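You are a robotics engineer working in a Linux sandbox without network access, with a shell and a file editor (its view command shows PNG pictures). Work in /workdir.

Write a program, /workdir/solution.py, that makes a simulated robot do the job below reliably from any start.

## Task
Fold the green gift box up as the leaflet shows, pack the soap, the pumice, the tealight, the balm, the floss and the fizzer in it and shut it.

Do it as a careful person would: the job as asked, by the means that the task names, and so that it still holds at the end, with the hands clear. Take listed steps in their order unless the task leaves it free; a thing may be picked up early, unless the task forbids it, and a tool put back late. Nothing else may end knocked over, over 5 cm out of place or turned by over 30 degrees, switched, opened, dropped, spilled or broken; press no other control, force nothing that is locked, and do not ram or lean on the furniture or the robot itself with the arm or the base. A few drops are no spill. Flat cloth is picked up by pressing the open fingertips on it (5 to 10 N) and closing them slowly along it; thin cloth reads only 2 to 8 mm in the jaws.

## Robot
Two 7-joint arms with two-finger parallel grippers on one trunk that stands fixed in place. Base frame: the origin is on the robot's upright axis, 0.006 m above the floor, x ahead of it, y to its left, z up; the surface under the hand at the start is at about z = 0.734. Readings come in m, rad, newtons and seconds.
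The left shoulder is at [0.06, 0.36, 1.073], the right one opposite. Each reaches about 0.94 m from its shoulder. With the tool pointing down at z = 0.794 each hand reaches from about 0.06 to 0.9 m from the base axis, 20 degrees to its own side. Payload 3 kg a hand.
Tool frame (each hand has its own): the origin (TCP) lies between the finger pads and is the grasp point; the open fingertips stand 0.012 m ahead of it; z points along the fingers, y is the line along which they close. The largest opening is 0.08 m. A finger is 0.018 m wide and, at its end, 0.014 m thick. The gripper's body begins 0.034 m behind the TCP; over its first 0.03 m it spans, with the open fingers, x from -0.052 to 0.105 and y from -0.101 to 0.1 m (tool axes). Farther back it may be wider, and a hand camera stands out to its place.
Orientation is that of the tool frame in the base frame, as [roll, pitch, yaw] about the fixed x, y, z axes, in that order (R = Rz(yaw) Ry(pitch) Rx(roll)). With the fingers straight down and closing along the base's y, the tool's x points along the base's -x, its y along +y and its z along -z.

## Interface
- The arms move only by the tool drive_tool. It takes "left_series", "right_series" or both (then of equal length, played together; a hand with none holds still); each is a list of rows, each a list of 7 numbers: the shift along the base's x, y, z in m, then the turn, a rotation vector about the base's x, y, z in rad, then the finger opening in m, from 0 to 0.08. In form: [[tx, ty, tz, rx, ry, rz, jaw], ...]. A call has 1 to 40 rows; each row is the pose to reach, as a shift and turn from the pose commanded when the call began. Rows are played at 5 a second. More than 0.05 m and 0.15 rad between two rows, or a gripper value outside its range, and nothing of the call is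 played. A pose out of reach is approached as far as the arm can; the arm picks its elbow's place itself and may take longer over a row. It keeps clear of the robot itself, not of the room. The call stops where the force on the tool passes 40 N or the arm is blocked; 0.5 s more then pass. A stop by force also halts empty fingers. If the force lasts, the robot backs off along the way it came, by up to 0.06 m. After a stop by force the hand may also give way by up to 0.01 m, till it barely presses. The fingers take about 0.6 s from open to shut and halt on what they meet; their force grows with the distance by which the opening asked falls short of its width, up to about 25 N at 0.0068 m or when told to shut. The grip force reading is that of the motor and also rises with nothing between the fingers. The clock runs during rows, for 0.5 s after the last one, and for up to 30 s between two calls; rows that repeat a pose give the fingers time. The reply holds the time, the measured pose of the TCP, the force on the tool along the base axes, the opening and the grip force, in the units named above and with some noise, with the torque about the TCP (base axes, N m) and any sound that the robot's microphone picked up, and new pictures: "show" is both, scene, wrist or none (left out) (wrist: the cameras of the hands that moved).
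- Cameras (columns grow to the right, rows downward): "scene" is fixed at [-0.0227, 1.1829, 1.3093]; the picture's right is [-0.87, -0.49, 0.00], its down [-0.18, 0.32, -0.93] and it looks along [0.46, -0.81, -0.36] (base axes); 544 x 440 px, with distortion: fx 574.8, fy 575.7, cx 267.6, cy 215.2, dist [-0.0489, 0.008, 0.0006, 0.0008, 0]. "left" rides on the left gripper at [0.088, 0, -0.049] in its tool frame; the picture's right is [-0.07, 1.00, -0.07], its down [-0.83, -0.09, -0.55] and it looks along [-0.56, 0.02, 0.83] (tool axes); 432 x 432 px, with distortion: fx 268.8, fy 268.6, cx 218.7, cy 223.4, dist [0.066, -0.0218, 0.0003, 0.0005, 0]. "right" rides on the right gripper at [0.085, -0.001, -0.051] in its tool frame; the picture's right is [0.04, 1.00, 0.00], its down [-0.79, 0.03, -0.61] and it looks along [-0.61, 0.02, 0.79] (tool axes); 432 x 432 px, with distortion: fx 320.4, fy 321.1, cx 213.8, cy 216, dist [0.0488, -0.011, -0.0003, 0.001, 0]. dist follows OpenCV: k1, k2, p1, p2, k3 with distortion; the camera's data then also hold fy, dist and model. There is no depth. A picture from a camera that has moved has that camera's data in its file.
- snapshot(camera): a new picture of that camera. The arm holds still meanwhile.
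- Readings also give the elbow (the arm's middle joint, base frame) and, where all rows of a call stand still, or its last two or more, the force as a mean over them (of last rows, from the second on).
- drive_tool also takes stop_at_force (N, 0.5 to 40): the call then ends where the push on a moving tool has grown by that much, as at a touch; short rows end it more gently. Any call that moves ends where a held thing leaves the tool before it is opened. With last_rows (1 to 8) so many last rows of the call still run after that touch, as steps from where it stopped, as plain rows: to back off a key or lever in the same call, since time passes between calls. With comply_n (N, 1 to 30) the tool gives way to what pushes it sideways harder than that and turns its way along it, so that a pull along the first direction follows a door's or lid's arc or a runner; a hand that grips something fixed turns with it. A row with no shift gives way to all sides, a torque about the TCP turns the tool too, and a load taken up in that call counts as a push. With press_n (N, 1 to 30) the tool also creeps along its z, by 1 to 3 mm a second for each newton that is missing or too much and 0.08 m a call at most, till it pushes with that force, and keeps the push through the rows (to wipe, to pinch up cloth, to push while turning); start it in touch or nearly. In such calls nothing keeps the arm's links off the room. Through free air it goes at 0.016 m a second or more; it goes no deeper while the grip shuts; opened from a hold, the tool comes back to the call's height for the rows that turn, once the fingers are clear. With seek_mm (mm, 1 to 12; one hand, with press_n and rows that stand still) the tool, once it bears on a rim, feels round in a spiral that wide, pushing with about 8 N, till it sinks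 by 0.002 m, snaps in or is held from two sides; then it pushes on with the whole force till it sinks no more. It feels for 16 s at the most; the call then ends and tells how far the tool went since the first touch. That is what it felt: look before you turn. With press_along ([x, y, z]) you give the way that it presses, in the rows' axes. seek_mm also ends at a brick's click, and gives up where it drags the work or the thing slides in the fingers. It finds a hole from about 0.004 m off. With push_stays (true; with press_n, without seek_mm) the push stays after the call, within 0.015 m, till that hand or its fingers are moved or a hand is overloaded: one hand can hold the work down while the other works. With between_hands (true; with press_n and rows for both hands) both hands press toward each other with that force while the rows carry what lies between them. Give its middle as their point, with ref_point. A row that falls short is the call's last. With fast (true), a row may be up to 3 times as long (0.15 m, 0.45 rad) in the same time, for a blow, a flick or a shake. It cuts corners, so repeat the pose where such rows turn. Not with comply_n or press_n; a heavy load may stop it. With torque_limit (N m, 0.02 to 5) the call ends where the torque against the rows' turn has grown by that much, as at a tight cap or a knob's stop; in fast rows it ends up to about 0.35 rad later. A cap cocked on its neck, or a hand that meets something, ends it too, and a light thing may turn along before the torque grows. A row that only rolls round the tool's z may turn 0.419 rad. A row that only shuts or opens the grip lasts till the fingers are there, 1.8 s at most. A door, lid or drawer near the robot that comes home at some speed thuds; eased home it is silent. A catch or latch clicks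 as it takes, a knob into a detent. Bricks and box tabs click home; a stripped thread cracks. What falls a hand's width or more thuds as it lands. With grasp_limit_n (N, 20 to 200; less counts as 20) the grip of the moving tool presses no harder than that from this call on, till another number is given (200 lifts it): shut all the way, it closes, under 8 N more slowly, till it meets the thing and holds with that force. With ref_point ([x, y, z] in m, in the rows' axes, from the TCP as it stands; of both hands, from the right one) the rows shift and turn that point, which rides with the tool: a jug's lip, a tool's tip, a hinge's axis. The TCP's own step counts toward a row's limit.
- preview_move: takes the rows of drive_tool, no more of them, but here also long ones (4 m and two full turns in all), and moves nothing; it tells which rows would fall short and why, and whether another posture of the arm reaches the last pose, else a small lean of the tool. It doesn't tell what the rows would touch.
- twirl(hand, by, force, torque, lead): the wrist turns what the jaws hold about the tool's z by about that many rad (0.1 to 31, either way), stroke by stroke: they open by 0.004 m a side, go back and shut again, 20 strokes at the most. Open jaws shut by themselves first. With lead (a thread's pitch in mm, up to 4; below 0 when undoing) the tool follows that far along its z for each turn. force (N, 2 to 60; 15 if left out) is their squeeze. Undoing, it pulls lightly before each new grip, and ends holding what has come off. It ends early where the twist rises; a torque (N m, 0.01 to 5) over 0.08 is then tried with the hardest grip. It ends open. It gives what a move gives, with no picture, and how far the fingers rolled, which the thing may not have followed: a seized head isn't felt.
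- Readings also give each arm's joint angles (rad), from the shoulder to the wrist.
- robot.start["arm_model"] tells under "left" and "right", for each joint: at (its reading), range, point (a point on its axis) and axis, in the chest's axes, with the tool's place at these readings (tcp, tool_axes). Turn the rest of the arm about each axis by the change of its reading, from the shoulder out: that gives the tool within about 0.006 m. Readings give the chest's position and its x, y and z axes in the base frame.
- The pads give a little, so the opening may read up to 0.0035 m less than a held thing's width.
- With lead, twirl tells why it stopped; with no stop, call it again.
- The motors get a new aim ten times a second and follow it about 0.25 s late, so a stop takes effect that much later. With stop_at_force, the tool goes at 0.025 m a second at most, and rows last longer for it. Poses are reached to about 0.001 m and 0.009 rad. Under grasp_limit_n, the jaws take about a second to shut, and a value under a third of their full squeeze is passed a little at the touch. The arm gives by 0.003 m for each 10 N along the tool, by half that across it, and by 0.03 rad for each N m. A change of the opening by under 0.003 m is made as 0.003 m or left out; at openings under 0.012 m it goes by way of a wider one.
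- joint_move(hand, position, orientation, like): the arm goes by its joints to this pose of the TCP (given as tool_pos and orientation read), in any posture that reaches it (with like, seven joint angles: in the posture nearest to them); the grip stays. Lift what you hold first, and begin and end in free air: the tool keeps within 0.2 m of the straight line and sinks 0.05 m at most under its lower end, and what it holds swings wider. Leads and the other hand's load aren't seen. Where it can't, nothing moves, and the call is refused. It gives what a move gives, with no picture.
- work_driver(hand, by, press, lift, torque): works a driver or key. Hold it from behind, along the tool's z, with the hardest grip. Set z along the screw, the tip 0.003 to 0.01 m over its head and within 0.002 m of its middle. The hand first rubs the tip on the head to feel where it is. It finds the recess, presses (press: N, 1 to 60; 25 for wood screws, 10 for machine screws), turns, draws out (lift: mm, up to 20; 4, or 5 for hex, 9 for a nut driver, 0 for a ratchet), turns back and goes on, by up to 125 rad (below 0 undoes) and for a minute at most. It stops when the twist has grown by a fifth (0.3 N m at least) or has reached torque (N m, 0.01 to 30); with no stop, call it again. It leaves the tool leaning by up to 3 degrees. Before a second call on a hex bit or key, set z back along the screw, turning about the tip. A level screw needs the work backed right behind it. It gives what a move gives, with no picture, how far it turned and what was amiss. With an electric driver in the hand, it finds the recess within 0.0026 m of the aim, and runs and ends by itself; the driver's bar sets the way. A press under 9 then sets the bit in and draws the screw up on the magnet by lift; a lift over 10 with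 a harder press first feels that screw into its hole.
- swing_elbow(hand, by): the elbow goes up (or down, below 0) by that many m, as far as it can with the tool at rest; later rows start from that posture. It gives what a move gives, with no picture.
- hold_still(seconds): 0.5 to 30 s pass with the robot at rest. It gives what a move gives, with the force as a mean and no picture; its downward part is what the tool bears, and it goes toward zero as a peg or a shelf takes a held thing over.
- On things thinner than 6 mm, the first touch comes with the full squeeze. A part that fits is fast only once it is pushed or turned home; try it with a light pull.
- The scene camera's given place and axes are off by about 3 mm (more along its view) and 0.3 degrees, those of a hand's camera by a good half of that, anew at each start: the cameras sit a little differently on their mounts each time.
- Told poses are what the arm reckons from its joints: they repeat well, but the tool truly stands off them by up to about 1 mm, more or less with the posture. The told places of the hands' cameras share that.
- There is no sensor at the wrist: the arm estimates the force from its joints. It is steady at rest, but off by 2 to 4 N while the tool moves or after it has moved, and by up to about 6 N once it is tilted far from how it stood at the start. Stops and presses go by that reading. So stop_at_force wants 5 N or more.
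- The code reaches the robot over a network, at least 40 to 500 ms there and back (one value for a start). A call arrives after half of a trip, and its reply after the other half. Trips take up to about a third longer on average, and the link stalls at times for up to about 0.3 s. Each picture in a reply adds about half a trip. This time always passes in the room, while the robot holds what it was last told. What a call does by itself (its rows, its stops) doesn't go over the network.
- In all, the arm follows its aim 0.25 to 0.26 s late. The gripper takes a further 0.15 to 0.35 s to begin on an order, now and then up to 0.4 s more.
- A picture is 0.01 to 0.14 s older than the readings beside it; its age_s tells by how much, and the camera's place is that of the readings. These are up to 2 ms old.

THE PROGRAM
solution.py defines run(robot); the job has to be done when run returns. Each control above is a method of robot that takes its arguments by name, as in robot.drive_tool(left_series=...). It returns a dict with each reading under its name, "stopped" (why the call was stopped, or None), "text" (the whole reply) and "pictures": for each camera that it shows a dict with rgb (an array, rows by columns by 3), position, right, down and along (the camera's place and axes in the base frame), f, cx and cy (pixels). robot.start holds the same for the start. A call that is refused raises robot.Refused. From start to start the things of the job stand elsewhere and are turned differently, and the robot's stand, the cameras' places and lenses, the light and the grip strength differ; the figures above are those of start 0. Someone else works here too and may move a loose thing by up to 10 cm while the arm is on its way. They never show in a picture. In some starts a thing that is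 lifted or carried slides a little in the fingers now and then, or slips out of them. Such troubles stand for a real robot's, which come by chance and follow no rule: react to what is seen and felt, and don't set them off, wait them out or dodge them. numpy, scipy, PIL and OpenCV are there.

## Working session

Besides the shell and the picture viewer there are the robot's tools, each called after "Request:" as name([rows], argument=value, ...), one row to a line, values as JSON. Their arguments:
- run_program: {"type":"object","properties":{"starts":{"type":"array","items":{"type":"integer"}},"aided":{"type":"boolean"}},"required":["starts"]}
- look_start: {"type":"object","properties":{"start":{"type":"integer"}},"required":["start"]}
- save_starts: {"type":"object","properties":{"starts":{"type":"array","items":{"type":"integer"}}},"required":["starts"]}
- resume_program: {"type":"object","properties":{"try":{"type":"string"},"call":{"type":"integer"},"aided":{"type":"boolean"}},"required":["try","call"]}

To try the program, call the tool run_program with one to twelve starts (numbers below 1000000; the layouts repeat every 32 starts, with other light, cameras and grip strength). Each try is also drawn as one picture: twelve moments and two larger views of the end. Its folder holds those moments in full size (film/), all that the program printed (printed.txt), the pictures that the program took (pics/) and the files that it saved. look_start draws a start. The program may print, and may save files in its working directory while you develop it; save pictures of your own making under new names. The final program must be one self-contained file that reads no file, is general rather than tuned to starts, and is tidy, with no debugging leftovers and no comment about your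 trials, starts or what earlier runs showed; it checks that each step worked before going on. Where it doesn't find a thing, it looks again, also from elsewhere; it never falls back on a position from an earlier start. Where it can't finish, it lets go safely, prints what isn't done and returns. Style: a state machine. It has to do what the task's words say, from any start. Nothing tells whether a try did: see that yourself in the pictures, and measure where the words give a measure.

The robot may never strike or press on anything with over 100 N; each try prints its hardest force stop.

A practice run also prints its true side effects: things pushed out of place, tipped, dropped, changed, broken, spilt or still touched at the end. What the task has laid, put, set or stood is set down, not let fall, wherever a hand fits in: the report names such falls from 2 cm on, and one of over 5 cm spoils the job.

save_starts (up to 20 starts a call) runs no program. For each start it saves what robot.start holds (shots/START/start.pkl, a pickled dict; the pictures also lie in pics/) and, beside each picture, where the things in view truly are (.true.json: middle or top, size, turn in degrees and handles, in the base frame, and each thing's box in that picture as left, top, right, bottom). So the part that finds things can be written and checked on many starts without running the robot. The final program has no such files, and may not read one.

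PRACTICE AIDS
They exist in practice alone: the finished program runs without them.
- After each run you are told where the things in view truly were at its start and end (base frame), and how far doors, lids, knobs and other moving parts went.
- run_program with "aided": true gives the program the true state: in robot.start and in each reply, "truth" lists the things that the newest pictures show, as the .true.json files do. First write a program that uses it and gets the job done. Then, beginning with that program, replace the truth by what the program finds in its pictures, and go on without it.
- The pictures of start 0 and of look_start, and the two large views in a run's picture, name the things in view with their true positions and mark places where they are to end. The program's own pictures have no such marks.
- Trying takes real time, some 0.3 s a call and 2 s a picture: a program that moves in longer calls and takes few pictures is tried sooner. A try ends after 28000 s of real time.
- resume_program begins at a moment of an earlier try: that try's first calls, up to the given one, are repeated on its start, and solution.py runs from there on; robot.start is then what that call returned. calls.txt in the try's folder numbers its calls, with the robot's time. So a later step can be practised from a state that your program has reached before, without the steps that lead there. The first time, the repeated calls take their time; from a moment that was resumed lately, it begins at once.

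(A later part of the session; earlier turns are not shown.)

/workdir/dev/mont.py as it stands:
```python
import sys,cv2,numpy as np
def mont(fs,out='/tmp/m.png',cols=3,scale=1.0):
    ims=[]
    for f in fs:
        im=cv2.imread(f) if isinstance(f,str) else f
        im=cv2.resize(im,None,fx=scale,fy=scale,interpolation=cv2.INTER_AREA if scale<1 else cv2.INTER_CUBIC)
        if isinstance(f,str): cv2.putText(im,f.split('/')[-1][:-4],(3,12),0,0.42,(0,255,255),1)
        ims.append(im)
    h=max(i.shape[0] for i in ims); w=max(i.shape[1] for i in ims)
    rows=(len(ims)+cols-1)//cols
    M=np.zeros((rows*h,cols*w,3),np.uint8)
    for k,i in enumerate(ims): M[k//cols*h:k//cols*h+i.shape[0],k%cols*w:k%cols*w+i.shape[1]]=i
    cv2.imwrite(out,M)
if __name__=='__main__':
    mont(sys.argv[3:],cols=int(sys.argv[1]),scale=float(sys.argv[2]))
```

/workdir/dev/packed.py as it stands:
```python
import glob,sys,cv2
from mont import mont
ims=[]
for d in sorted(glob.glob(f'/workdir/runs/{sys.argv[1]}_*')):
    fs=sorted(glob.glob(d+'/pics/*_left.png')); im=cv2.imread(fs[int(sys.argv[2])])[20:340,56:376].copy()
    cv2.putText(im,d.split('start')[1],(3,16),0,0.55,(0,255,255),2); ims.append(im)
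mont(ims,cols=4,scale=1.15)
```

View /tmp/m1.png

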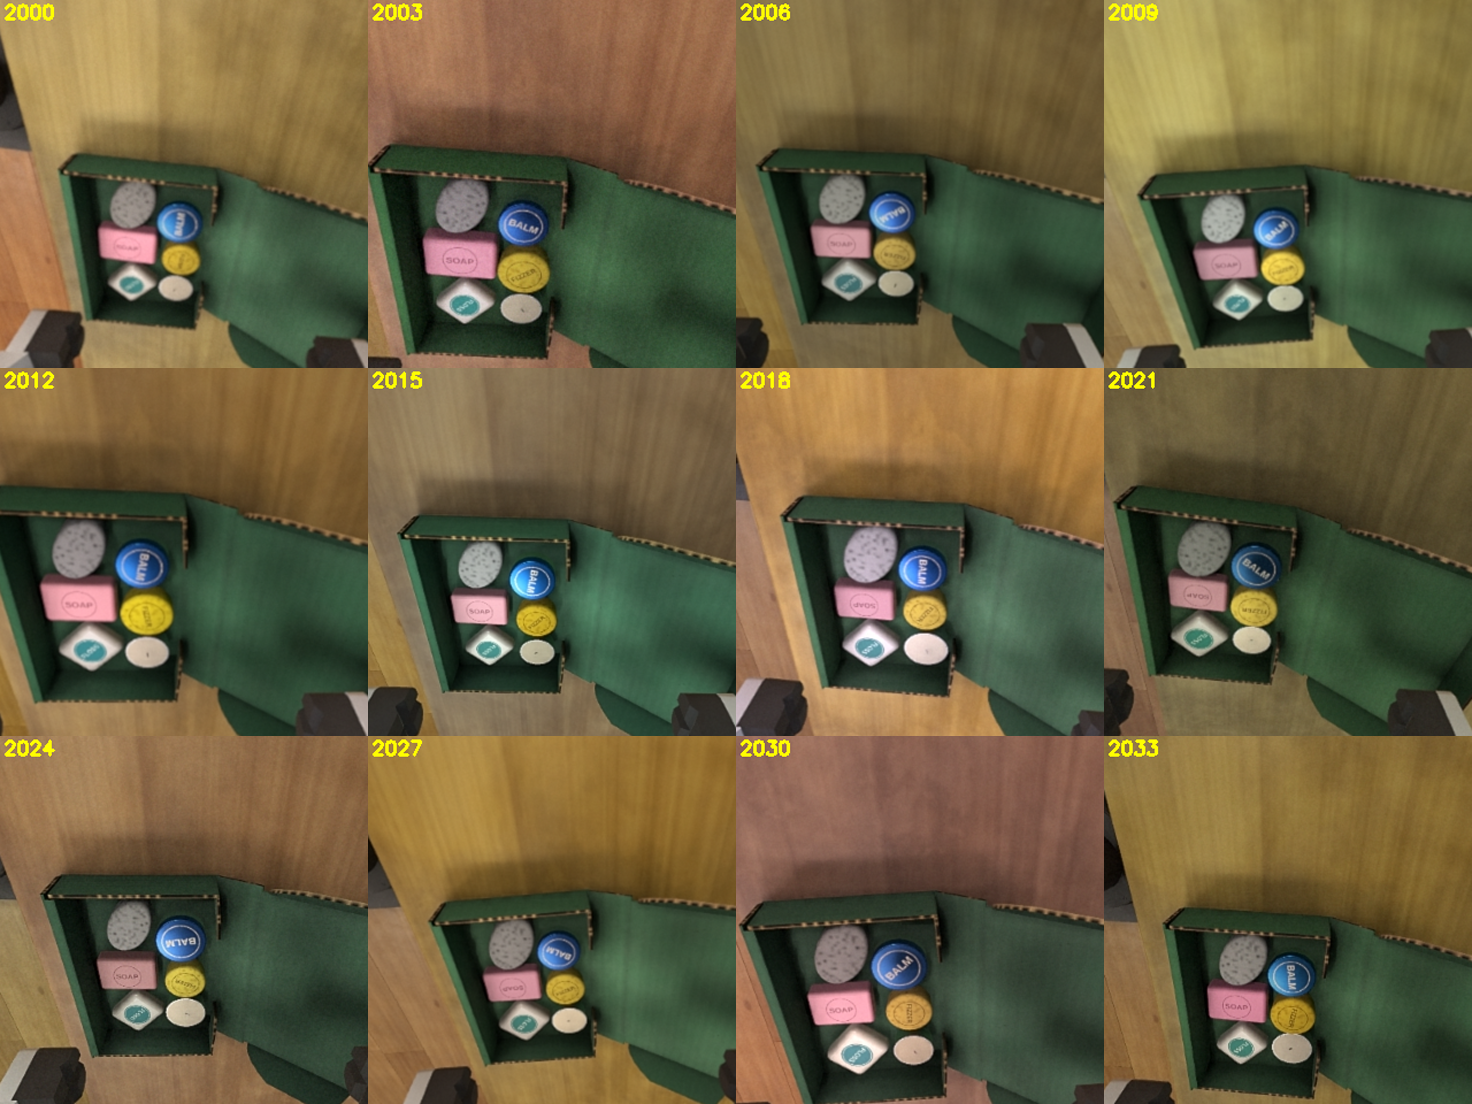

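View /tmp/m2.png

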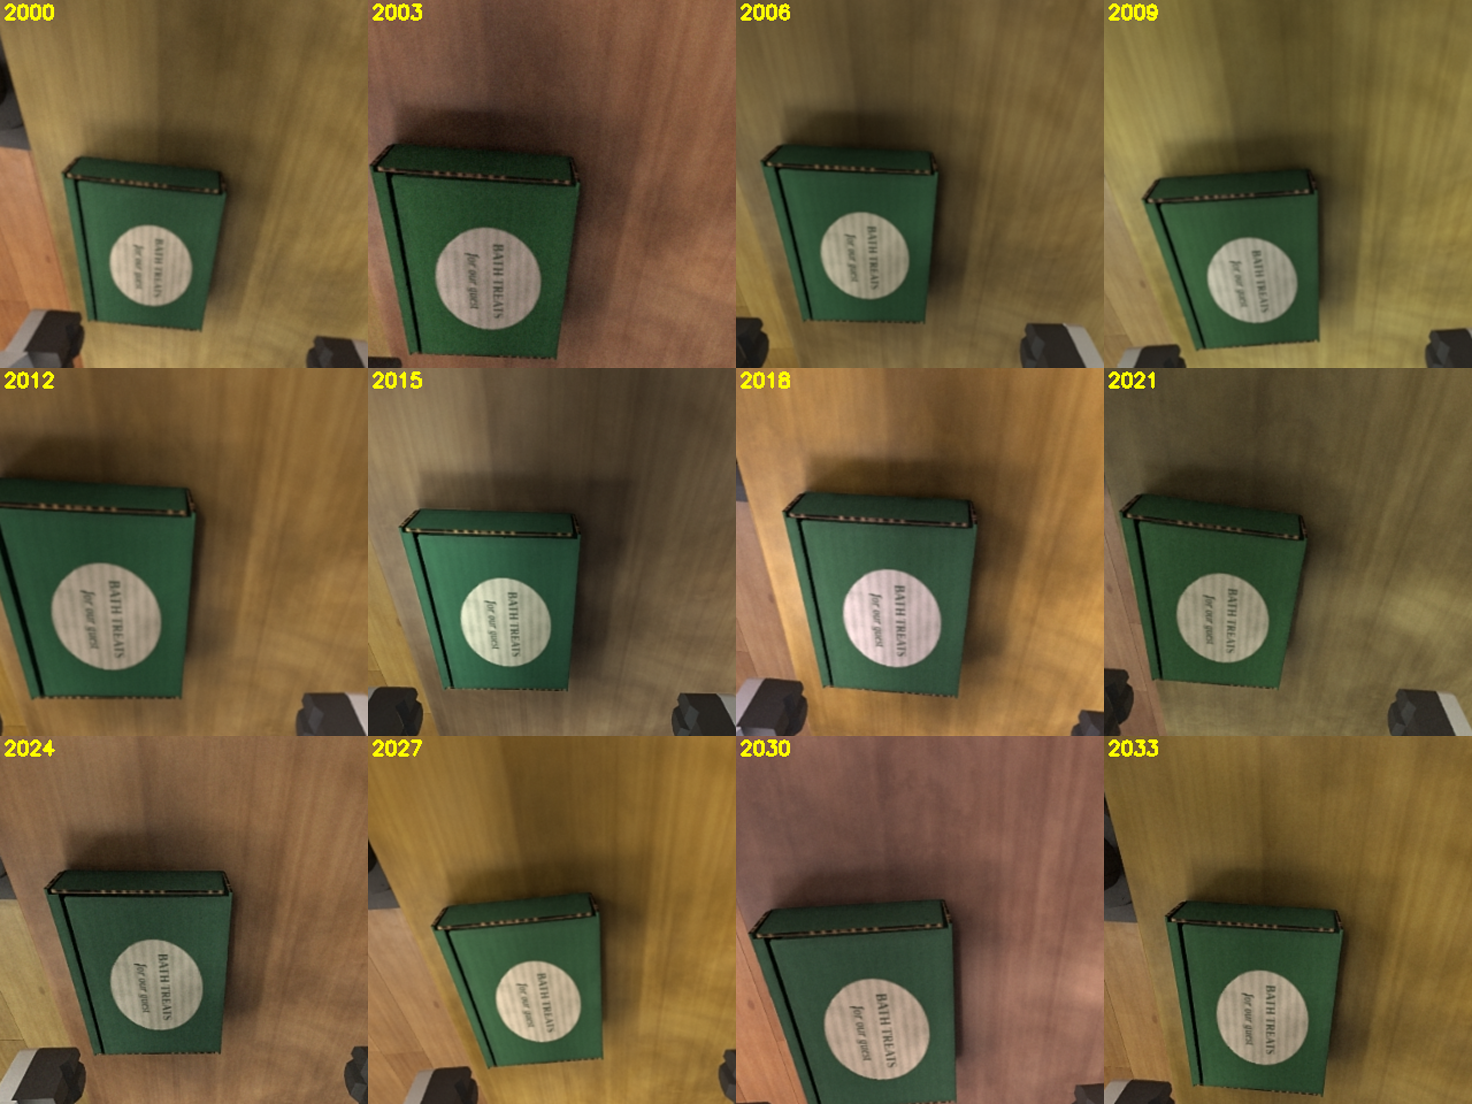

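Request:
run_program(starts=[3200,3203,3206,3209,3212,3215,3220,3223,3226,3229])

```text
start 3200: the program ran to its end; ended at 792 s after 382 calls; force stops 0; side effects: none; picture: runs/103_start3200/film.png
truly, at the start (base frame, m): green gift box middle [0.605, 0.095, 0.735], turned -109.0 degrees; soap middle [0.555, -0.177, 0.743], turned 102.0 degrees; green gift box inside top [0.607, 0.094, 0.736], turned -109.0 degrees; pumice middle [0.74, -0.125, 0.743], turned -120.0 degrees; tealight middle [0.703, 0.296, 0.741], turned -69.0 degrees; balm middle [0.511, 0.454, 0.742], turned -104.0 degrees; floss middle [0.556, 0.314, 0.742], turned -124.0 degrees; fizzer middle [0.517, -0.046, 0.743], turned -58.0 degrees; green gift box left front ear middle [0.561, 0.226, 0.735], turned to 0.0 degrees (shut 90.0, open 0.0); green gift box right side middle [0.57, -0.01, 0.735], turned to 0.0 degrees (shut 90.0, open 0.0); green gift box inner wall middle [0.485, 0.136, 0.735], turned to 0.0 degrees (shut 90.0, open 0.0); green gift box right front ear middle [0.49, 0.017, 0.735], turned to 0.0 degrees (shut 90.0, open 0.0); green gift box right back ear middle [0.648, -0.036, 0.735], turned to 0.0 degrees (shut 90.0, open 0.0); green gift box wall top middle [0.505, 0.128, 0.735], turned to -0.0 degrees (shut 90.0, open 0.0); green gift box front wall middle [0.527, 0.121, 0.735], turned to -0.0 degrees (shut 90.0, open 0.0); green gift box left side middle [0.641, 0.2, 0.735], turned to 0.0 degrees (shut 90.0, open 0.0)
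truly, at the end (base frame, m): green gift box middle [0.568, 0.004, 0.735], turned -87.0 degrees; green gift box inside top [0.57, 0.004, 0.736], turned -87.0 degrees; green gift box right lid wing middle [0.577, -0.084, 0.76], turned to 87.5 degrees (shut 90.0, open 0.0); green gift box left lid wing middle [0.568, 0.091, 0.76], turned to 87.5 degrees (shut 90.0, open 0.0); green gift box right side middle [0.573, -0.087, 0.754], turned to 91.3 degrees (shut 90.0, open 0.0); green gift box left side middle [0.564, 0.095, 0.754], turned to 91.3 degrees (shut 90.0, open 0.0); green gift box lid middle [0.576, 0.004, 0.774], turned to 92.5 degrees (shut 90.0, open 0.0); green gift box back wall middle [0.633, 0.007, 0.754], turned to 86.5 degrees (shut 90.0, open 0.0); green gift box wall top middle [0.507, 0.001, 0.773], turned to 94.4 degrees (shut 90.0, open 0.0); green gift box lid flap middle [0.516, 0.001, 0.76], turned to 86.4 degrees (shut 90.0, open 0.0); green gift box inner wall middle [0.511, 0.001, 0.754], turned to 84.6 degrees (shut 90.0, open 0.0); green gift box front wall middle [0.504, 0.0, 0.754], turned to 89.2 degrees (shut 90.0, open 0.0)
truly, parts that move: green gift box left front ear turns from 90 (shut) to 0 (open) degrees: 0 at the start, -65.6 to 161.6 on the way, 89.5 at the end; green gift box right side turns from 90 (shut) to 0 (open) degrees: 0 at the start, 0 to 154.5 on the way, 91.3 at the end; green gift box inner wall turns from 90 (shut) to 0 (open) degrees: 0 at the start, 0 to 109.2 on the way, 84.6 at the end; green gift box right front ear turns from 90 (shut) to 0 (open) degrees: 0 at the start, -59.8 to 161.5 on the way, 89.5 at the end; green gift box right back ear turns from 90 (shut) to 0 (open) degrees: 0 at the start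, -59.7 to 153.5 on the way, 89.3 at the end; green gift box wall top turns from 90 (shut) to 0 (open) degrees: -0 at the start, -0 to 98.6 on the way, 94.4 at the end; green gift box front wall turns from 90 (shut) to 0 (open) degrees: -0 at the start, -0 to 91.7 on the way, 89.2 at the end; green gift box left side turns from 90 (shut) to 0 (open) degrees: 0 at the start, 0 to 156.4 on the way, 91.3 at the end
The box is folded, packed and shut.

start 3203: the program ran to its end; ended at 987 s after 448 calls; force stops 0; side effects: none; picture: runs/103_start3203/film.png
truly, at the start (base frame, m): green gift box middle [0.565, -0.283, 0.735], turned -59.0 degrees; soap middle [0.558, 0.15, 0.743], turned -38.0 degrees; green gift box inside top [0.566, -0.282, 0.736], turned -59.0 degrees; pumice middle [0.612, -0.499, 0.743], turned 141.0 degrees; tealight middle [0.808, 0.041, 0.741], turned -122.0 degrees; balm middle [0.662, -0.003, 0.743], turned -149.0 degrees; floss middle [0.465, -0.456, 0.741], turned -175.0 degrees; fizzer middle [0.534, -0.483, 0.743], turned 73.0 degrees; green gift box inner wall middle [0.456, -0.35, 0.735], turned to 0.0 degrees (shut 90.0, open 0.0); green gift box wall top middle [0.475, -0.338, 0.735], turned to -0.0 degrees (shut 90.0, open 0.0); green gift box front wall middle [0.494, -0.327, 0.735], turned to -0.0 degrees (shut 90.0, open 0.0); green gift box right front ear middle [0.551, -0.421, 0.735], turned to 0.0 degrees (shut 90.0, open 0.0); green gift box left lid wing middle [0.652, -0.112, 0.735], turned to 0.0 degrees (shut 90.0, open 0.0); green gift box left front ear middle [0.436, -0.233, 0.735], turned to 0.0 degrees (shut 90.0, open 0.0); green gift box right side middle [0.623, -0.377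, 0.735], turned to 0.0 degrees (shut 90.0, open 0.0); green gift box left back ear middle [0.578, -0.146, 0.735], turned to 0.0 degrees (shut 90.0, open 0.0)
truly, at the end (base frame, m): green gift box inside top [0.546, -0.004, 0.736], turned -96.0 degrees; green gift box left lid wing middle [0.558, 0.083, 0.76], turned to 87.4 degrees (shut 90.0, open 0.0); green gift box right lid wing middle [0.539, -0.091, 0.76], turned to 87.4 degrees (shut 90.0, open 0.0); green gift box left side middle [0.553, 0.087, 0.754], turned to 90.9 degrees (shut 90.0, open 0.0); green gift box right side middle [0.535, -0.094, 0.754], turned to 90.9 degrees (shut 90.0, open 0.0); green gift box lid middle [0.551, -0.004, 0.774], turned to 92.6 degrees (shut 90.0, open 0.0); green gift box back wall middle [0.609, -0.01, 0.754], turned to 86.5 degrees (shut 90.0, open 0.0); green gift box wall top middle [0.483, 0.003, 0.773], turned to 94.9 degrees (shut 90.0, open 0.0); green gift box lid flap middle [0.492, 0.002, 0.76], turned to 86.2 degrees (shut 90.0, open 0.0); green gift box inner wall middle [0.487, 0.002, 0.754], turned to 84.0 degrees (shut 90.0, open 0.0); green gift box front wall middle [0.48, 0.003, 0.754], turned to 89.2 degrees (shut 90.0, open 0.0); leaflet middle [1.0, -0.251, 0.866], turned -97.0 degrees
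truly, parts that move: green gift box inner wall turns from 90 (shut) to 0 (open) degrees: 0 at the start, 0 to 110 on the way, 84 at the end; green gift box wall top turns from 90 (shut) to 0 (open) degrees: -0 at the start, -0 to 98.4 on the way, 94.9 at the end; green gift box front wall turns from 90 (shut) to 0 (open) degrees: -0 at the start, -0.1 to 91.6 on the way, 89.2 at the end; green gift box right front ear turns from 90 (shut) to 0 (open) degrees: 0 at the start, -66.1 to 159.1 on the way, 89.5 at the end; green gift box left lid wing turns from 90 (shut) to 0 (open) degrees: 0 at the start, -0.3 to 108.3 on the way, 87.4 at the end; green gift box left front ear turns from 90 (shut) to 0 (open) degrees: 0 at the start, -60.1 to 161.2 on the way, 89.5 at the end; green gift box right side turns from 90 (shut) to 0 (open) degrees: 0 at the start, 0 to 156.5 on the way, 90.9 at the end; green gift box left back ear turns from 90 (shut) to 0 (open) degrees: 0 at the start, -60 to 152.7 on the way, 89.3 at the end
pack: stopped in row 19 (right hand): the held thing left the tool; the commanded pose is now the measured one
pack: the floss is no longer under the hand
The box is folded, packed and shut.

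start 3206: the program ran to its end; ended at 889 s after 429 calls; force stops 0; side effects: none; picture: runs/103_start3206/film.png
truly, at the start (base frame, m): green gift box middle [0.556, -0.05, 0.75], turned 69.0 degrees; soap middle [0.508, 0.332, 0.758], turned 56.0 degrees; green gift box inside top [0.554, -0.05, 0.751], turned 69.0 degrees; pumice middle [0.685, 0.22, 0.759], turned 95.0 degrees; tealight middle [0.501, 0.243, 0.756], turned 118.0 degrees; balm middle [0.604, -0.329, 0.758], turned 93.0 degrees; floss middle [0.742, -0.22, 0.757], turned -47.0 degrees; fizzer middle [0.432, -0.297, 0.758], turned -59.0 degrees; green gift box left front ear middle [0.595, -0.183, 0.75], turned to 0.0 degrees (shut 90.0, open 0.0); green gift box left side middle [0.517, -0.154, 0.75], turned to 0.0 degrees (shut 90.0, open 0.0); green gift box left back ear middle [0.44, -0.124, 0.75], turned to 0.0 degrees (shut 90.0, open 0.0); green gift box right back ear middle [0.518, 0.082, 0.75], turned to 0.0 degrees (shut 90.0, open 0.0); green gift box right side middle [0.595, 0.053, 0.75], turned to 0.0 degrees (shut 90.0, open 0.0); green gift box right lid wing middle [0.439, 0.102, 0.75], turned to 0.0 degrees (shut 90.0, open 0.0); green gift box front wall middle [0.634, -0.08, 0.75], turned to -0.0 degrees (shut 90.0, open 0.0); green gift box wall top middle [0.655, -0.088, 0.75], turned to -0.0 degrees (shut 90.0, open 0.0)
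truly, at the end (base frame, m): green gift box inside top [0.488, 0.005, 0.751], turned -90.0 degrees; green gift box left lid wing middle [0.491, 0.093, 0.774], turned to 87.3 degrees (shut 90.0, open 0.0); green gift box right lid wing middle [0.491, -0.082, 0.774], turned to 87.2 degrees (shut 90.0, open 0.0); green gift box left side middle [0.486, 0.097, 0.769], turned to 90.8 degrees (shut 90.0, open 0.0); green gift box right side middle [0.487, -0.086, 0.769], turned to 90.6 degrees (shut 90.0, open 0.0); green gift box lid middle [0.493, 0.005, 0.788], turned to 93.8 degrees (shut 90.0, open 0.0); green gift box back wall middle [0.551, 0.006, 0.769], turned to 86.6 degrees (shut 90.0, open 0.0); green gift box wall top middle [0.425, 0.005, 0.788], turned to 94.9 degrees (shut 90.0, open 0.0); green gift box lid flap middle [0.433, 0.005, 0.772], turned to 85.0 degrees (shut 90.0, open 0.0); green gift box inner wall middle [0.429, 0.005, 0.769], turned to 84.4 degrees (shut 90.0, open 0.0); green gift box front wall middle [0.422, 0.005, 0.769], turned to 89.2 degrees (shut 90.0, open 0.0); leaflet middle [0.938, 0.073, 0.881], turned -70.0 degrees
truly, parts that move: green gift box left front ear turns from 90 (shut) to 0 (open) degrees: 0 at the start, -66.2 to 162.2 on the way, 89.5 at the end; green gift box left side turns from 90 (shut) to 0 (open) degrees: 0 at the start, 0 to 156.5 on the way, 90.8 at the end; green gift box left back ear turns from 90 (shut) to 0 (open) degrees: 0 at the start, -66.2 to 154.4 on the way, 89.3 at the end; green gift box right back ear turns from 90 (shut) to 0 (open) degrees: 0 at the start, -65.3 to 153.9 on the way, 89.3 at the end; green gift box right side turns from 90 (shut) to 0 (open) degrees: 0 at the start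, 0 to 156.3 on the way, 90.6 at the end; green gift box right lid wing turns from 90 (shut) to 0 (open) degrees: 0 at the start, 0 to 103.5 on the way, 87.2 at the end; green gift box front wall turns from 90 (shut) to 0 (open) degrees: -0 at the start, -0.1 to 91.7 on the way, 89.2 at the end; green gift box wall top turns from 90 (shut) to 0 (open) degrees: -0 at the start, -0 to 98 on the way, 94.9 at the end
pack: the pumice is no longer under the hand
The box is folded, packed and shut.

start 3209: the program ran to its end; ended at 1093 s after 482 calls; force stops 0; side effects: none; picture: runs/103_start3209/film.png
truly, at the start (base frame, m): green gift box middle [0.47, 0.117, 0.742], turned -108.0 degrees; soap middle [0.462, -0.1, 0.749], turned 174.0 degrees; green gift box inside top [0.471, 0.117, 0.743], turned -108.0 degrees; pumice middle [0.601, -0.198, 0.749], turned 30.0 degrees; tealight middle [0.518, 0.338, 0.748], turned 2.0 degrees; balm middle [0.369, 0.404, 0.749], turned 98.0 degrees; floss middle [0.595, 0.321, 0.748], turned 88.0 degrees; fizzer middle [0.614, -0.107, 0.75], turned -132.0 degrees; green gift box left side middle [0.504, 0.223, 0.742], turned to 0.0 degrees (shut 90.0, open 0.0); green gift box left front ear middle [0.424, 0.248, 0.742], turned to 0.0 degrees (shut 90.0, open 0.0); green gift box left back ear middle [0.582, 0.197, 0.742], turned to 0.0 degrees (shut 90.0, open 0.0); green gift box front wall middle [0.39, 0.143, 0.742], turned to -0.0 degrees (shut 90.0, open 0.0); green gift box wall top middle [0.369, 0.15, 0.742], turned to -0.0 degrees (shut 90.0, open 0.0); green gift box left lid wing middle [0.657, 0.163, 0.742], turned to 0.0 degrees (shut 90.0, open 0.0); green gift box inner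 wall middle [0.348, 0.156, 0.742], turned to -0.0 degrees (shut 90.0, open 0.0); green gift box back wall middle [0.549, 0.092, 0.742], turned to -0.0 degrees (shut 90.0, open 0.0)
truly, at the end (base frame, m): green gift box middle [0.444, 0.01, 0.742], turned -85.0 degrees; green gift box inside top [0.446, 0.011, 0.743], turned -85.0 degrees; green gift box right lid wing middle [0.457, -0.076, 0.766], turned to 87.4 degrees (shut 90.0, open 0.0); green gift box left lid wing middle [0.44, 0.098, 0.766], turned to 87.6 degrees (shut 90.0, open 0.0); green gift box right side middle [0.453, -0.08, 0.761], turned to 91.0 degrees (shut 90.0, open 0.0); green gift box left side middle [0.436, 0.101, 0.761], turned to 91.6 degrees (shut 90.0, open 0.0); green gift box lid middle [0.451, 0.011, 0.78], turned to 92.7 degrees (shut 90.0, open 0.0); green gift box back wall middle [0.509, 0.017, 0.761], turned to 86.5 degrees (shut 90.0, open 0.0); green gift box wall top middle [0.383, 0.005, 0.779], turned to 95.0 degrees (shut 90.0, open 0.0); green gift box lid flap middle [0.392, 0.005, 0.766], turned to 86.2 degrees (shut 90.0, open 0.0); green gift box inner wall middle [0.387, 0.005, 0.76], turned to 84.0 degrees (shut 90.0, open 0.0); green gift box front wall middle [0.38, 0.004, 0.761], turned to 89.2 degrees (shut 90.0, open 0.0); leaflet middle [0.901, 0.145, 0.873], turned -80.0 degrees
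truly, parts that move: green gift box left side turns from 90 (shut) to 0 (open) degrees: 0 at the start, 0 to 157 on the way, 91.6 at the end; green gift box left front ear turns from 90 (shut) to 0 (open) degrees: 0 at the start, -67.8 to 161.9 on the way, 89.5 at the end; green gift box left back ear turns from 90 (shut) to 0 (open) degrees: 0 at the start, -67.8 to 153.5 on the way, 89.3 at the end; green gift box front wall turns from 90 (shut) to 0 (open) degrees: -0 at the start, -0.1 to 91.6 on the way, 89.2 at the end; green gift box wall top turns from 90 (shut) to 0 (open) degrees: -0 at the start, -0 to 98.4 on the way, 95 at the end; green gift box left lid wing turns from 90 (shut) to 0 (open) degrees: 0 at the start, 0 to 108.8 on the way, 87.6 at the end; green gift box inner wall turns from 90 (shut) to 0 (open) degrees: -0 at the start, -0 to 110.3 on the way, 84 at the end; green gift box back wall turns from 90 (shut) to 0 (open) degrees: -0 at the start, -0.1 to 90.7 on the way, 86.5 at the end
raise_sides: the fizzer is no longer under the hand
pack: stopped in row 27 (right hand): the held thing left the tool; the commanded pose is now the measured one
The box is folded, packed and shut.

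start 3212: the program ran to its end; ended at 867 s after 429 calls; force stops 0; side effects: none; picture: runs/103_start3212/film.png
truly, at the start (base frame, m): green gift box middle [0.564, 0.056, 0.732], turned -104.0 degrees; soap middle [0.499, 0.283, 0.74], turned 65.0 degrees; green gift box inside top [0.566, 0.055, 0.734], turned -104.0 degrees; pumice middle [0.52, -0.213, 0.74], turned -32.0 degrees; tealight middle [0.475, -0.163, 0.739], turned -155.0 degrees; balm middle [0.394, -0.063, 0.739], turned 64.0 degrees; floss middle [0.607, 0.25, 0.739], turned -40.0 degrees; fizzer middle [0.529, 0.406, 0.74], turned 105.0 degrees; green gift box left front ear middle [0.509, 0.183, 0.732], turned to 0.0 degrees (shut 90.0, open 0.0); green gift box left side middle [0.591, 0.163, 0.732], turned to 0.0 degrees (shut 90.0, open 0.0); green gift box wall top middle [0.462, 0.081, 0.732], turned to -0.0 degrees (shut 90.0, open 0.0); green gift box inner wall middle [0.44, 0.087, 0.732], turned to 0.0 degrees (shut 90.0, open 0.0); green gift box front wall middle [0.483, 0.076, 0.732], turned to -0.0 degrees (shut 90.0, open 0.0); green gift box left back ear middle [0.671, 0.143, 0.732], turned to 0.0 degrees (shut 90.0, open 0.0); green gift box right back ear middle [0.618, -0.071, 0.732], turned to 0.0 degrees (shut 90.0, open 0.0); green gift box right lid wing middle [0.699, -0.082, 0.732], turned to 0.0 degrees (shut 90.0, open 0.0)
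truly, at the end (base frame, m): green gift box middle [0.46, 0.019, 0.732], turned -85.0 degrees; green gift box inside top [0.462, 0.019, 0.734], turned -85.0 degrees; green gift box left lid wing middle [0.457, 0.107, 0.757], turned to 87.4 degrees (shut 90.0, open 0.0); green gift box right lid wing middle [0.472, -0.068, 0.757], turned to 87.4 degrees (shut 90.0, open 0.0); green gift box left side middle [0.452, 0.11, 0.751], turned to 91.0 degrees (shut 90.0, open 0.0); green gift box right side middle [0.468, -0.072, 0.751], turned to 91.0 degrees (shut 90.0, open 0.0); green gift box lid middle [0.467, 0.02, 0.771], turned to 92.5 degrees (shut 90.0, open 0.0); green gift box back wall middle [0.525, 0.024, 0.751], turned to 86.5 degrees (shut 90.0, open 0.0); green gift box wall top middle [0.399, 0.014, 0.77], turned to 95.0 degrees (shut 90.0, open 0.0); green gift box lid flap middle [0.407, 0.014, 0.757], turned to 86.4 degrees (shut 90.0, open 0.0); green gift box inner wall middle [0.403, 0.014, 0.751], turned to 83.9 degrees (shut 90.0, open 0.0); green gift box front wall middle [0.396, 0.013, 0.751], turned to 89.2 degrees (shut 90.0, open 0.0)
truly, parts that move: green gift box left front ear turns from 90 (shut) to 0 (open) degrees: 0 at the start, -66.2 to 159.9 on the way, 89.5 at the end; green gift box left side turns from 90 (shut) to 0 (open) degrees: 0 at the start, 0 to 156.5 on the way, 91 at the end; green gift box wall top turns from 90 (shut) to 0 (open) degrees: -0 at the start, -0 to 98.3 on the way, 95 at the end; green gift box inner wall turns from 90 (shut) to 0 (open) degrees: 0 at the start, 0 to 107.8 on the way, 83.9 at the end; green gift box front wall turns from 90 (shut) to 0 (open) degrees: -0 at the start, -0 to 91.4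 on the way, 89.2 at the end; green gift box left back ear turns from 90 (shut) to 0 (open) degrees: 0 at the start, -66.2 to 153.9 on the way, 89.3 at the end; green gift box right back ear turns from 90 (shut) to 0 (open) degrees: 0 at the start, -64.7 to 153.1 on the way, 89.3 at the end; green gift box right lid wing turns from 90 (shut) to 0 (open) degrees: 0 at the start, 0 to 103.8 on the way, 87.4 at the end
The box is folded, packed and shut.

start 3215: the program ran to its end; ended at 856 s after 407 calls; force stops 0; side effects: none; picture: runs/103_start3215/film.png
truly, at the start (base frame, m): green gift box middle [0.484, -0.066, 0.735], turned -77.0 degrees; soap middle [0.469, -0.408, 0.743], turned -76.0 degrees; green gift box inside top [0.486, -0.066, 0.737], turned -77.0 degrees; pumice middle [0.609, 0.369, 0.743], turned -143.0 degrees; tealight middle [0.402, 0.122, 0.741], turned -146.0 degrees; balm middle [0.445, 0.201, 0.742], turned -64.0 degrees; floss middle [0.54, -0.289, 0.743], turned 108.0 degrees; fizzer middle [0.587, 0.159, 0.743], turned 88.0 degrees; green gift box right side middle [0.51, -0.174, 0.735], turned to 0.0 degrees (shut 90.0, open 0.0); green gift box right back ear middle [0.59, -0.154, 0.735], turned to 0.0 degrees (shut 90.0, open 0.0); green gift box left lid wing middle [0.62, 0.07, 0.735], turned to 0.0 degrees (shut 90.0, open 0.0); green gift box right front ear middle [0.428, -0.193, 0.735], turned to 0.0 degrees (shut 90.0, open 0.0); green gift box right lid wing middle [0.667, -0.126, 0.735], turned to 0.0 degrees (shut 90.0, open 0.0); green gift box left back ear middle [0.539, 0.06, 0.735], turned to 0.0 degrees (shut 90.0, open 0.0); green gift box back wall middle [0.565, -0.047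, 0.735], turned to -0.0 degrees (shut 90.0, open 0.0); green gift box front wall middle [0.403, -0.085, 0.735], turned to -0.0 degrees (shut 90.0, open 0.0)
truly, at the end (base frame, m): green gift box inside top [0.465, -0.024, 0.737], turned -93.0 degrees; green gift box right lid wing middle [0.464, -0.111, 0.76], turned to 87.6 degrees (shut 90.0, open 0.0); green gift box left lid wing middle [0.472, 0.064, 0.76], turned to 87.5 degrees (shut 90.0, open 0.0); green gift box right side middle [0.459, -0.114, 0.754], turned to 91.7 degrees (shut 90.0, open 0.0); green gift box left side middle [0.467, 0.067, 0.754], turned to 91.5 degrees (shut 90.0, open 0.0); green gift box lid middle [0.47, -0.024, 0.774], turned to 92.6 degrees (shut 90.0, open 0.0); green gift box back wall middle [0.528, -0.026, 0.754], turned to 86.5 degrees (shut 90.0, open 0.0); green gift box wall top middle [0.402, -0.021, 0.773], turned to 94.9 degrees (shut 90.0, open 0.0); green gift box lid flap middle [0.41, -0.021, 0.76], turned to 86.3 degrees (shut 90.0, open 0.0); green gift box inner wall middle [0.406, -0.021, 0.754], turned to 84.1 degrees (shut 90.0, open 0.0); green gift box front wall middle [0.399, -0.021, 0.754], turned to 89.2 degrees (shut 90.0, open 0.0)
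truly, parts that move: green gift box right side turns from 90 (shut) to 0 (open) degrees: 0 at the start, 0 to 157.7 on the way, 91.7 at the end; green gift box right back ear turns from 90 (shut) to 0 (open) degrees: 0 at the start, -70 to 154.4 on the way, 89.3 at the end; green gift box left lid wing turns from 90 (shut) to 0 (open) degrees: 0 at the start, -0.1 to 103.6 on the way, 87.5 at the end; green gift box right front ear turns from 90 (shut) to 0 (open) degrees: 0 at the start, -70.1 to 158.2 on the way, 89.5 at the end; green gift box right lid wing turns from 90 (shut) to 0 (open) degrees: 0 at the start, -0.4 to 109.5 on the way, 87.6 at the end; green gift box left back ear turns from 90 (shut) to 0 (open) degrees: 0 at the start, -61.5 to 161.5 on the way, 89.3 at the end; green gift box back wall turns from 90 (shut) to 0 (open) degrees: -0 at the start, -0.1 to 90.7 on the way, 86.5 at the end; green gift box front wall turns from 90 (shut) to 0 (open) degrees: -0 at the start, -0.1 to 91.6 on the way, 89.2 at the end
The box is folded, packed and shut.

start 3220: the program ran to its end; ended at 864 s after 391 calls; force stops 0; side effects: none; picture: runs/103_start3220/film.png
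truly, at the start (base frame, m): green gift box middle [0.527, -0.048, 0.746], turned -103.0 degrees; soap middle [0.483, -0.313, 0.753], turned 163.0 degrees; green gift box inside top [0.529, -0.049, 0.748], turned -103.0 degrees; pumice middle [0.649, -0.24, 0.754], turned 141.0 degrees; tealight middle [0.515, 0.183, 0.752], turned 81.0 degrees; balm middle [0.49, 0.355, 0.754], turned 45.0 degrees; floss middle [0.464, -0.232, 0.753], turned -71.0 degrees; fizzer middle [0.461, 0.12, 0.754], turned -156.0 degrees; green gift box left front ear middle [0.471, 0.079, 0.746], turned to 0.0 degrees (shut 90.0, open 0.0); green gift box left side middle [0.553, 0.059, 0.746], turned to 0.0 degrees (shut 90.0, open 0.0); green gift box right side middle [0.502, -0.156, 0.746], turned to 0.0 degrees (shut 90.0, open 0.0); green gift box right front ear middle [0.42, -0.136, 0.746], turned to 0.0 degrees (shut 90.0, open 0.0); green gift box right back ear middle [0.582, -0.175, 0.746], turned to 0.0 degrees (shut 90.0, open 0.0); green gift box left back ear middle [0.633, 0.04, 0.746], turned to 0.0 degrees (shut 90.0, open 0.0); green gift box front wall middle [0.446, -0.029, 0.746], turned to -0.0 degrees (shut 90.0, open 0.0); green gift box wall top middle [0.425, -0.024, 0.746], turned to -0.0 degrees (shut 90.0, open 0.0)
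truly, at the end (base frame, m): green gift box middle [0.525, 0.006, 0.746], turned -91.0 degrees; green gift box inside top [0.526, 0.006, 0.748], turned -91.0 degrees; green gift box left lid wing middle [0.531, 0.094, 0.772], turned to 87.4 degrees (shut 90.0, open 0.0); green gift box right lid wing middle [0.527, -0.082, 0.772], turned to 87.5 degrees (shut 90.0, open 0.0); green gift box left side middle [0.527, 0.097, 0.766], turned to 90.9 degrees (shut 90.0, open 0.0); green gift box right side middle [0.522, -0.085, 0.766], turned to 91.4 degrees (shut 90.0, open 0.0); green gift box lid middle [0.532, 0.006, 0.785], turned to 92.5 degrees (shut 90.0, open 0.0); green gift box back wall middle [0.59, 0.004, 0.766], turned to 86.5 degrees (shut 90.0, open 0.0); green gift box wall top middle [0.464, 0.008, 0.784], turned to 95.0 degrees (shut 90.0, open 0.0); green gift box lid flap middle [0.472, 0.007, 0.772], turned to 86.3 degrees (shut 90.0, open 0.0); green gift box inner wall middle [0.467, 0.008, 0.765], turned to 84.0 degrees (shut 90.0, open 0.0); green gift box front wall middle [0.46, 0.008, 0.766], turned to 89.2 degrees (shut 90.0, open 0.0); leaflet middle [0.989, 0.099, 0.878], turned -83.0 degrees
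truly, parts that move: green gift box left front ear turns from 90 (shut) to 0 (open) degrees: 0 at the start, -60.8 to 161.3 on the way, 89.5 at the end; green gift box left side turns from 90 (shut) to 0 (open) degrees: 0 at the start, 0 to 154.9 on the way, 90.9 at the end; green gift box right side turns from 90 (shut) to 0 (open) degrees: 0 at the start, 0 to 157.1 on the way, 91.4 at the end; green gift box right front ear turns from 90 (shut) to 0 (open) degrees: 0 at the start, -68.1 to 159.6 on the way, 89.5 at the end; green gift box right back ear turns from 90 (shut) to 0 (open) degrees: 0 at the start, -68.1 to 154.8 on the way, 89.3 at the end; green gift box left back ear turns from 90 (shut) to 0 (open) degrees: 0 at the start, -60.8 to 161.3 on the way, 89.3 at the end; green gift box front wall turns from 90 (shut) to 0 (open) degrees: -0 at the start, -0 to 91.6 on the way, 89.2 at the end; green gift box wall top turns from 90 (shut) to 0 (open) degrees: -0 at the start, -0 to 98.4 on the way, 95 at the end
The box is folded, packed and shut.

start 3223: the program ran to its end; ended at 1066 s after 497 calls; force stops 0; side effects: none; picture: runs/103_start3223/film.png
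truly, at the start (base frame, m): green gift box middle [0.595, -0.038, 0.735], turned -104.0 degrees; soap middle [0.716, -0.231, 0.743], turned -61.0 degrees; green gift box inside top [0.597, -0.038, 0.737], turned -104.0 degrees; pumice middle [0.52, -0.222, 0.743], turned -34.0 degrees; tealight middle [0.505, 0.289, 0.742], turned 49.0 degrees; balm middle [0.519, -0.28, 0.743], turned -177.0 degrees; floss middle [0.412, 0.207, 0.742], turned -145.0 degrees; fizzer middle [0.709, 0.106, 0.743], turned 34.0 degrees; green gift box right back ear middle [0.649, -0.164, 0.735], turned to 0.0 degrees (shut 90.0, open 0.0); green gift box right side middle [0.569, -0.145, 0.735], turned to 0.0 degrees (shut 90.0, open 0.0); green gift box left front ear middle [0.539, 0.09, 0.735], turned to 0.0 degrees (shut 90.0, open 0.0); green gift box left side middle [0.621, 0.07, 0.735], turned to 0.0 degrees (shut 90.0, open 0.0); green gift box right lid wing middle [0.73, -0.174, 0.735], turned to 0.0 degrees (shut 90.0, open 0.0); green gift box right front ear middle [0.487, -0.125, 0.735], turned to 0.0 degrees (shut 90.0, open 0.0); green gift box back wall middle [0.676, -0.057, 0.735], turned to -0.0 degrees (shut 90.0, open 0.0); green gift box left back ear middle [0.701, 0.05, 0.735], turned to 0.0 degrees (shut 90.0, open 0.0)
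truly, at the end (base frame, m): green gift box middle [0.491, -0.001, 0.735], turned -86.0 degrees; green gift box inside top [0.493, -0.001, 0.737], turned -86.0 degrees; green gift box left lid wing middle [0.49, 0.087, 0.76], turned to 87.6 degrees (shut 90.0, open 0.0); green gift box right lid wing middle [0.501, -0.088, 0.76], turned to 87.5 degrees (shut 90.0, open 0.0); green gift box left side middle [0.485, 0.09, 0.754], turned to 91.5 degrees (shut 90.0, open 0.0); green gift box right side middle [0.497, -0.092, 0.754], turned to 91.5 degrees (shut 90.0, open 0.0); green gift box lid middle [0.498, 0.0, 0.774], turned to 92.5 degrees (shut 90.0, open 0.0); green gift box back wall middle [0.556, 0.003, 0.754], turned to 86.5 degrees (shut 90.0, open 0.0); green gift box wall top middle [0.43, -0.005, 0.773], turned to 94.1 degrees (shut 90.0, open 0.0); green gift box lid flap middle [0.438, -0.004, 0.76], turned to 86.4 degrees (shut 90.0, open 0.0); green gift box inner wall middle [0.434, -0.004, 0.754], turned to 84.9 degrees (shut 90.0, open 0.0); green gift box front wall middle [0.427, -0.005, 0.754], turned to 89.2 degrees (shut 90.0, open 0.0); leaflet middle [0.956, 0.03, 0.866], turned -86.0 degrees
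truly, parts that move: green gift box right back ear turns from 90 (shut) to 0 (open) degrees: 0 at the start, -68.1 to 153.9 on the way, 89.3 at the end; green gift box right side turns from 90 (shut) to 0 (open) degrees: 0 at the start, 0 to 157.1 on the way, 91.5 at the end; green gift box left front ear turns from 90 (shut) to 0 (open) degrees: 0 at the start, -63.2 to 157.7 on the way, 89.5 at the end; green gift box left side turns from 90 (shut) to 0 (open) degrees: 0 at the start, 0 to 155.6 on the way, 91.5 at the end; green gift box right lid wing turns from 90 (shut) to 0 (open) degrees: 0 at the start, -0.3 to 102.9 on the way, 87.5 at the end; green gift box right front ear turns from 90 (shut) to 0 (open) degrees: 0 at the start, -68.1 to 160.1 on the way, 89.5 at the end; green gift box back wall turns from 90 (shut) to 0 (open) degrees: -0 at the start, -0.1 to 90.7 on the way, 86.5 at the end; green gift box left back ear turns from 90 (shut) to 0 (open) degrees: 0 at the start, -63.2 to 154.5 on the way, 89.3 at the end
raise_sides: stopped in row 4 (right hand): the held thing left the tool; the commanded pose is now the measured one
pack: stopped in row 10 (right hand): the held thing left the tool; the commanded pose is now the measured one
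pack: the soap is no longer under the hand
The box is folded, packed and shut.

start 3226: the program ran to its end; ended at 828 s after 413 calls; force stops 0; side effects: none; picture: runs/103_start3226/film.png
truly, at the start (base frame, m): green gift box middle [0.608, 0.095, 0.742], turned -59.0 degrees; soap middle [0.518, 0.386, 0.75], turned -71.0 degrees; green gift box inside top [0.61, 0.096, 0.743], turned -59.0 degrees; pumice middle [0.558, 0.292, 0.75], turned 138.0 degrees; tealight middle [0.577, -0.171, 0.748], turned 74.0 degrees; balm middle [0.618, -0.132, 0.749], turned -117.0 degrees; floss middle [0.706, -0.307, 0.75], turned -155.0 degrees; fizzer middle [0.627, 0.386, 0.75], turned 149.0 degrees; green gift box right front ear middle [0.594, -0.043, 0.742], turned to 0.0 degrees (shut 90.0, open 0.0); green gift box inner wall middle [0.499, 0.028, 0.742], turned to -0.0 degrees (shut 90.0, open 0.0); green gift box wall top middle [0.518, 0.04, 0.742], turned to -0.0 degrees (shut 90.0, open 0.0); green gift box front wall middle [0.537, 0.051, 0.742], turned to -0.0 degrees (shut 90.0, open 0.0); green gift box right side middle [0.666, 0.0, 0.742], turned to 0.0 degrees (shut 90.0, open 0.0); green gift box left side middle [0.55, 0.189, 0.742], turned to 0.0 degrees (shut 90.0, open 0.0); green gift box left front ear middle [0.479, 0.145, 0.742], turned to 0.0 degrees (shut 90.0, open 0.0); green gift box left back ear middle [0.621, 0.232, 0.742], turned to 0.0 degrees (shut 90.0, open 0.0)
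truly, at the end (base frame, m): green gift box middle [0.581, -0.002, 0.742], turned -88.0 degrees; green gift box inside top [0.583, -0.002, 0.743], turned -88.0 degrees; green gift box left lid wing middle [0.583, 0.085, 0.767], turned to 87.5 degrees (shut 90.0, open 0.0); green gift box right lid wing middle [0.589, -0.09, 0.767], turned to 87.6 degrees (shut 90.0, open 0.0); green gift box left side middle [0.578, 0.089, 0.761], turned to 91.5 degrees (shut 90.0, open 0.0); green gift box right side middle [0.585, -0.093, 0.761], turned to 91.5 degrees (shut 90.0, open 0.0); green gift box lid middle [0.589, -0.002, 0.781], turned to 92.6 degrees (shut 90.0, open 0.0); green gift box back wall middle [0.647, 0.0, 0.761], turned to 86.5 degrees (shut 90.0, open 0.0); green gift box wall top middle [0.52, -0.005, 0.78], turned to 91.9 degrees (shut 90.0, open 0.0); green gift box lid flap middle [0.529, -0.004, 0.767], turned to 86.0 degrees (shut 90.0, open 0.0); green gift box inner wall middle [0.524, -0.004, 0.761], turned to 87.3 degrees (shut 90.0, open 0.0); green gift box front wall middle [0.517, -0.005, 0.761], turned to 89.2 degrees (shut 90.0, open 0.0); leaflet middle [1.021, 0.09, 0.873], turned -81.0 degrees
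truly, parts that move: green gift box right front ear turns from 90 (shut) to 0 (open) degrees: 0 at the start, -61.1 to 164.4 on the way, 89.5 at the end; green gift box inner wall turns from 90 (shut) to 0 (open) degrees: -0 at the start, -0 to 109.5 on the way, 87.3 at the end; green gift box wall top turns from 90 (shut) to 0 (open) degrees: -0 at the start, -0 to 98.3 on the way, 91.9 at the end; green gift box front wall turns from 90 (shut) to 0 (open) degrees: -0 at the start, -0 to 91.7 on the way, 89.2 at the end; green gift box right side turns from 90 (shut) to 0 (open) degrees: 0 at the start, 0 to 154.9 on the way, 91.5 at the end; green gift box left side turns from 90 (shut) to 0 (open) degrees: 0 at the start, 0 to 156.4 on the way, 91.5 at the end; green gift box left front ear turns from 90 (shut) to 0 (open) degrees: 0 at the start, -65.8 to 161.7 on the way, 89.5 at the end; green gift box left back ear turns from 90 (shut) to 0 (open) degrees: 0 at the start, -65.8 to 161.5 on the way, 89.3 at the end
pack: stopped in row 11 (left hand): the held thing left the tool; the commanded pose is now the measured one
The box is folded, packed and shut.

start 3229: the program ran to its end; ended at 1032 s after 442 calls; force stops 0; side effects: none; picture: runs/103_start3229/film.png
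truly, at the start (base frame, m): green gift box middle [0.605, -0.091, 0.738], turned 114.0 degrees; soap middle [0.612, 0.267, 0.746], turned 111.0 degrees; green gift box inside top [0.603, -0.091, 0.739], turned 114.0 degrees; pumice middle [0.531, -0.42, 0.746], turned -69.0 degrees; tealight middle [0.518, 0.198, 0.744], turned 171.0 degrees; balm middle [0.683, -0.262, 0.745], turned 56.0 degrees; floss middle [0.505, 0.394, 0.745], turned 152.0 degrees; fizzer middle [0.54, -0.267, 0.746], turned -155.0 degrees; green gift box left lid wing middle [0.496, -0.249, 0.738], turned to 0.0 degrees (shut 90.0, open 0.0); green gift box lid middle [0.457, -0.155, 0.738], turned to 0.0 degrees (shut 90.0, open 0.0); green gift box left back ear middle [0.574, -0.225, 0.738], turned to 0.0 degrees (shut 90.0, open 0.0); green gift box back wall middle [0.529, -0.124, 0.738], turned to -0.0 degrees (shut 90.0, open 0.0); green gift box lid flap middle [0.39, -0.185, 0.738], turned to 0.0 degrees (shut 90.0, open 0.0); green gift box left side middle [0.649, -0.192, 0.738], turned to 0.0 degrees (shut 90.0, open 0.0); green gift box right lid wing middle [0.414, -0.064, 0.738], turned to 0.0 degrees (shut 90.0, open 0.0); green gift box right back ear middle [0.485, -0.023, 0.738], turned to 0.0 degrees (shut 90.0, open 0.0)
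truly, at the end (base frame, m): green gift box middle [0.475, -0.011, 0.738], turned -96.0 degrees; green gift box inside top [0.477, -0.011, 0.739], turned -96.0 degrees; green gift box right lid wing middle [0.47, -0.099, 0.763], turned to 87.6 degrees (shut 90.0, open 0.0); green gift box left lid wing middle [0.489, 0.075, 0.763], turned to 87.5 degrees (shut 90.0, open 0.0); green gift box right side middle [0.465, -0.102, 0.757], turned to 91.6 degrees (shut 90.0, open 0.0); green gift box left side middle [0.485, 0.079, 0.757], turned to 91.5 degrees (shut 90.0, open 0.0); green gift box lid middle [0.482, -0.012, 0.777], turned to 92.6 degrees (shut 90.0, open 0.0); green gift box back wall middle [0.54, -0.018, 0.757], turned to 86.5 degrees (shut 90.0, open 0.0); green gift box wall top middle [0.414, -0.005, 0.776], turned to 92.6 degrees (shut 90.0, open 0.0); green gift box lid flap middle [0.422, -0.006, 0.763], turned to 86.1 degrees (shut 90.0, open 0.0); green gift box inner wall middle [0.418, -0.005, 0.757], turned to 86.5 degrees (shut 90.0, open 0.0); green gift box front wall middle [0.411, -0.004, 0.757], turned to 89.2 degrees (shut 90.0, open 0.0); leaflet middle [0.956, -0.003, 0.869], turned -92.0 degrees
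truly, parts that move: green gift box left lid wing turns from 90 (shut) to 0 (open) degrees: 0 at the start, 0 to 103.2 on the way, 87.5 at the end; green gift box lid turns from 90 (shut) to 0 (open) degrees: 0 at the start, -0.1 to 92.6 on the way, 92.6 at the end; green gift box left back ear turns from 90 (shut) to 0 (open) degrees: 0 at the start, -65 to 154.2 on the way, 89.3 at the end; green gift box back wall turns from 90 (shut) to 0 (open) degrees: -0 at the start, -0.1 to 90.7 on the way, 86.5 at the end; green gift box lid flap turns from 90 (shut) to 0 (open) degrees: 0 at the start, -12.6 to 105.4 on the way, 86.1 at the end; green gift box left side turns from 90 (shut) to 0 (open) degrees: 0 at the start, 0 to 156.1 on the way, 91.5 at the end; green gift box right lid wing turns from 90 (shut) to 0 (open) degrees: 0 at the start, -0.2 to 106.1 on the way, 87.6 at the end; green gift box right back ear turns from 90 (shut) to 0 (open) degrees: 0 at the start, -64.1 to 154.5 on the way, 89.3 at the end
raise_sides: stopped in row 7 (left hand): the held thing left the tool; the commanded pose is now the measured one
raise_sides: stopped in row 6 (right hand): the held thing left the tool; the commanded pose is now the measured one
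The box is folded, packed and shut.
```

```bash
cd /workdir/dev; python packed.py 103 -2
```

```text
(no output)
```

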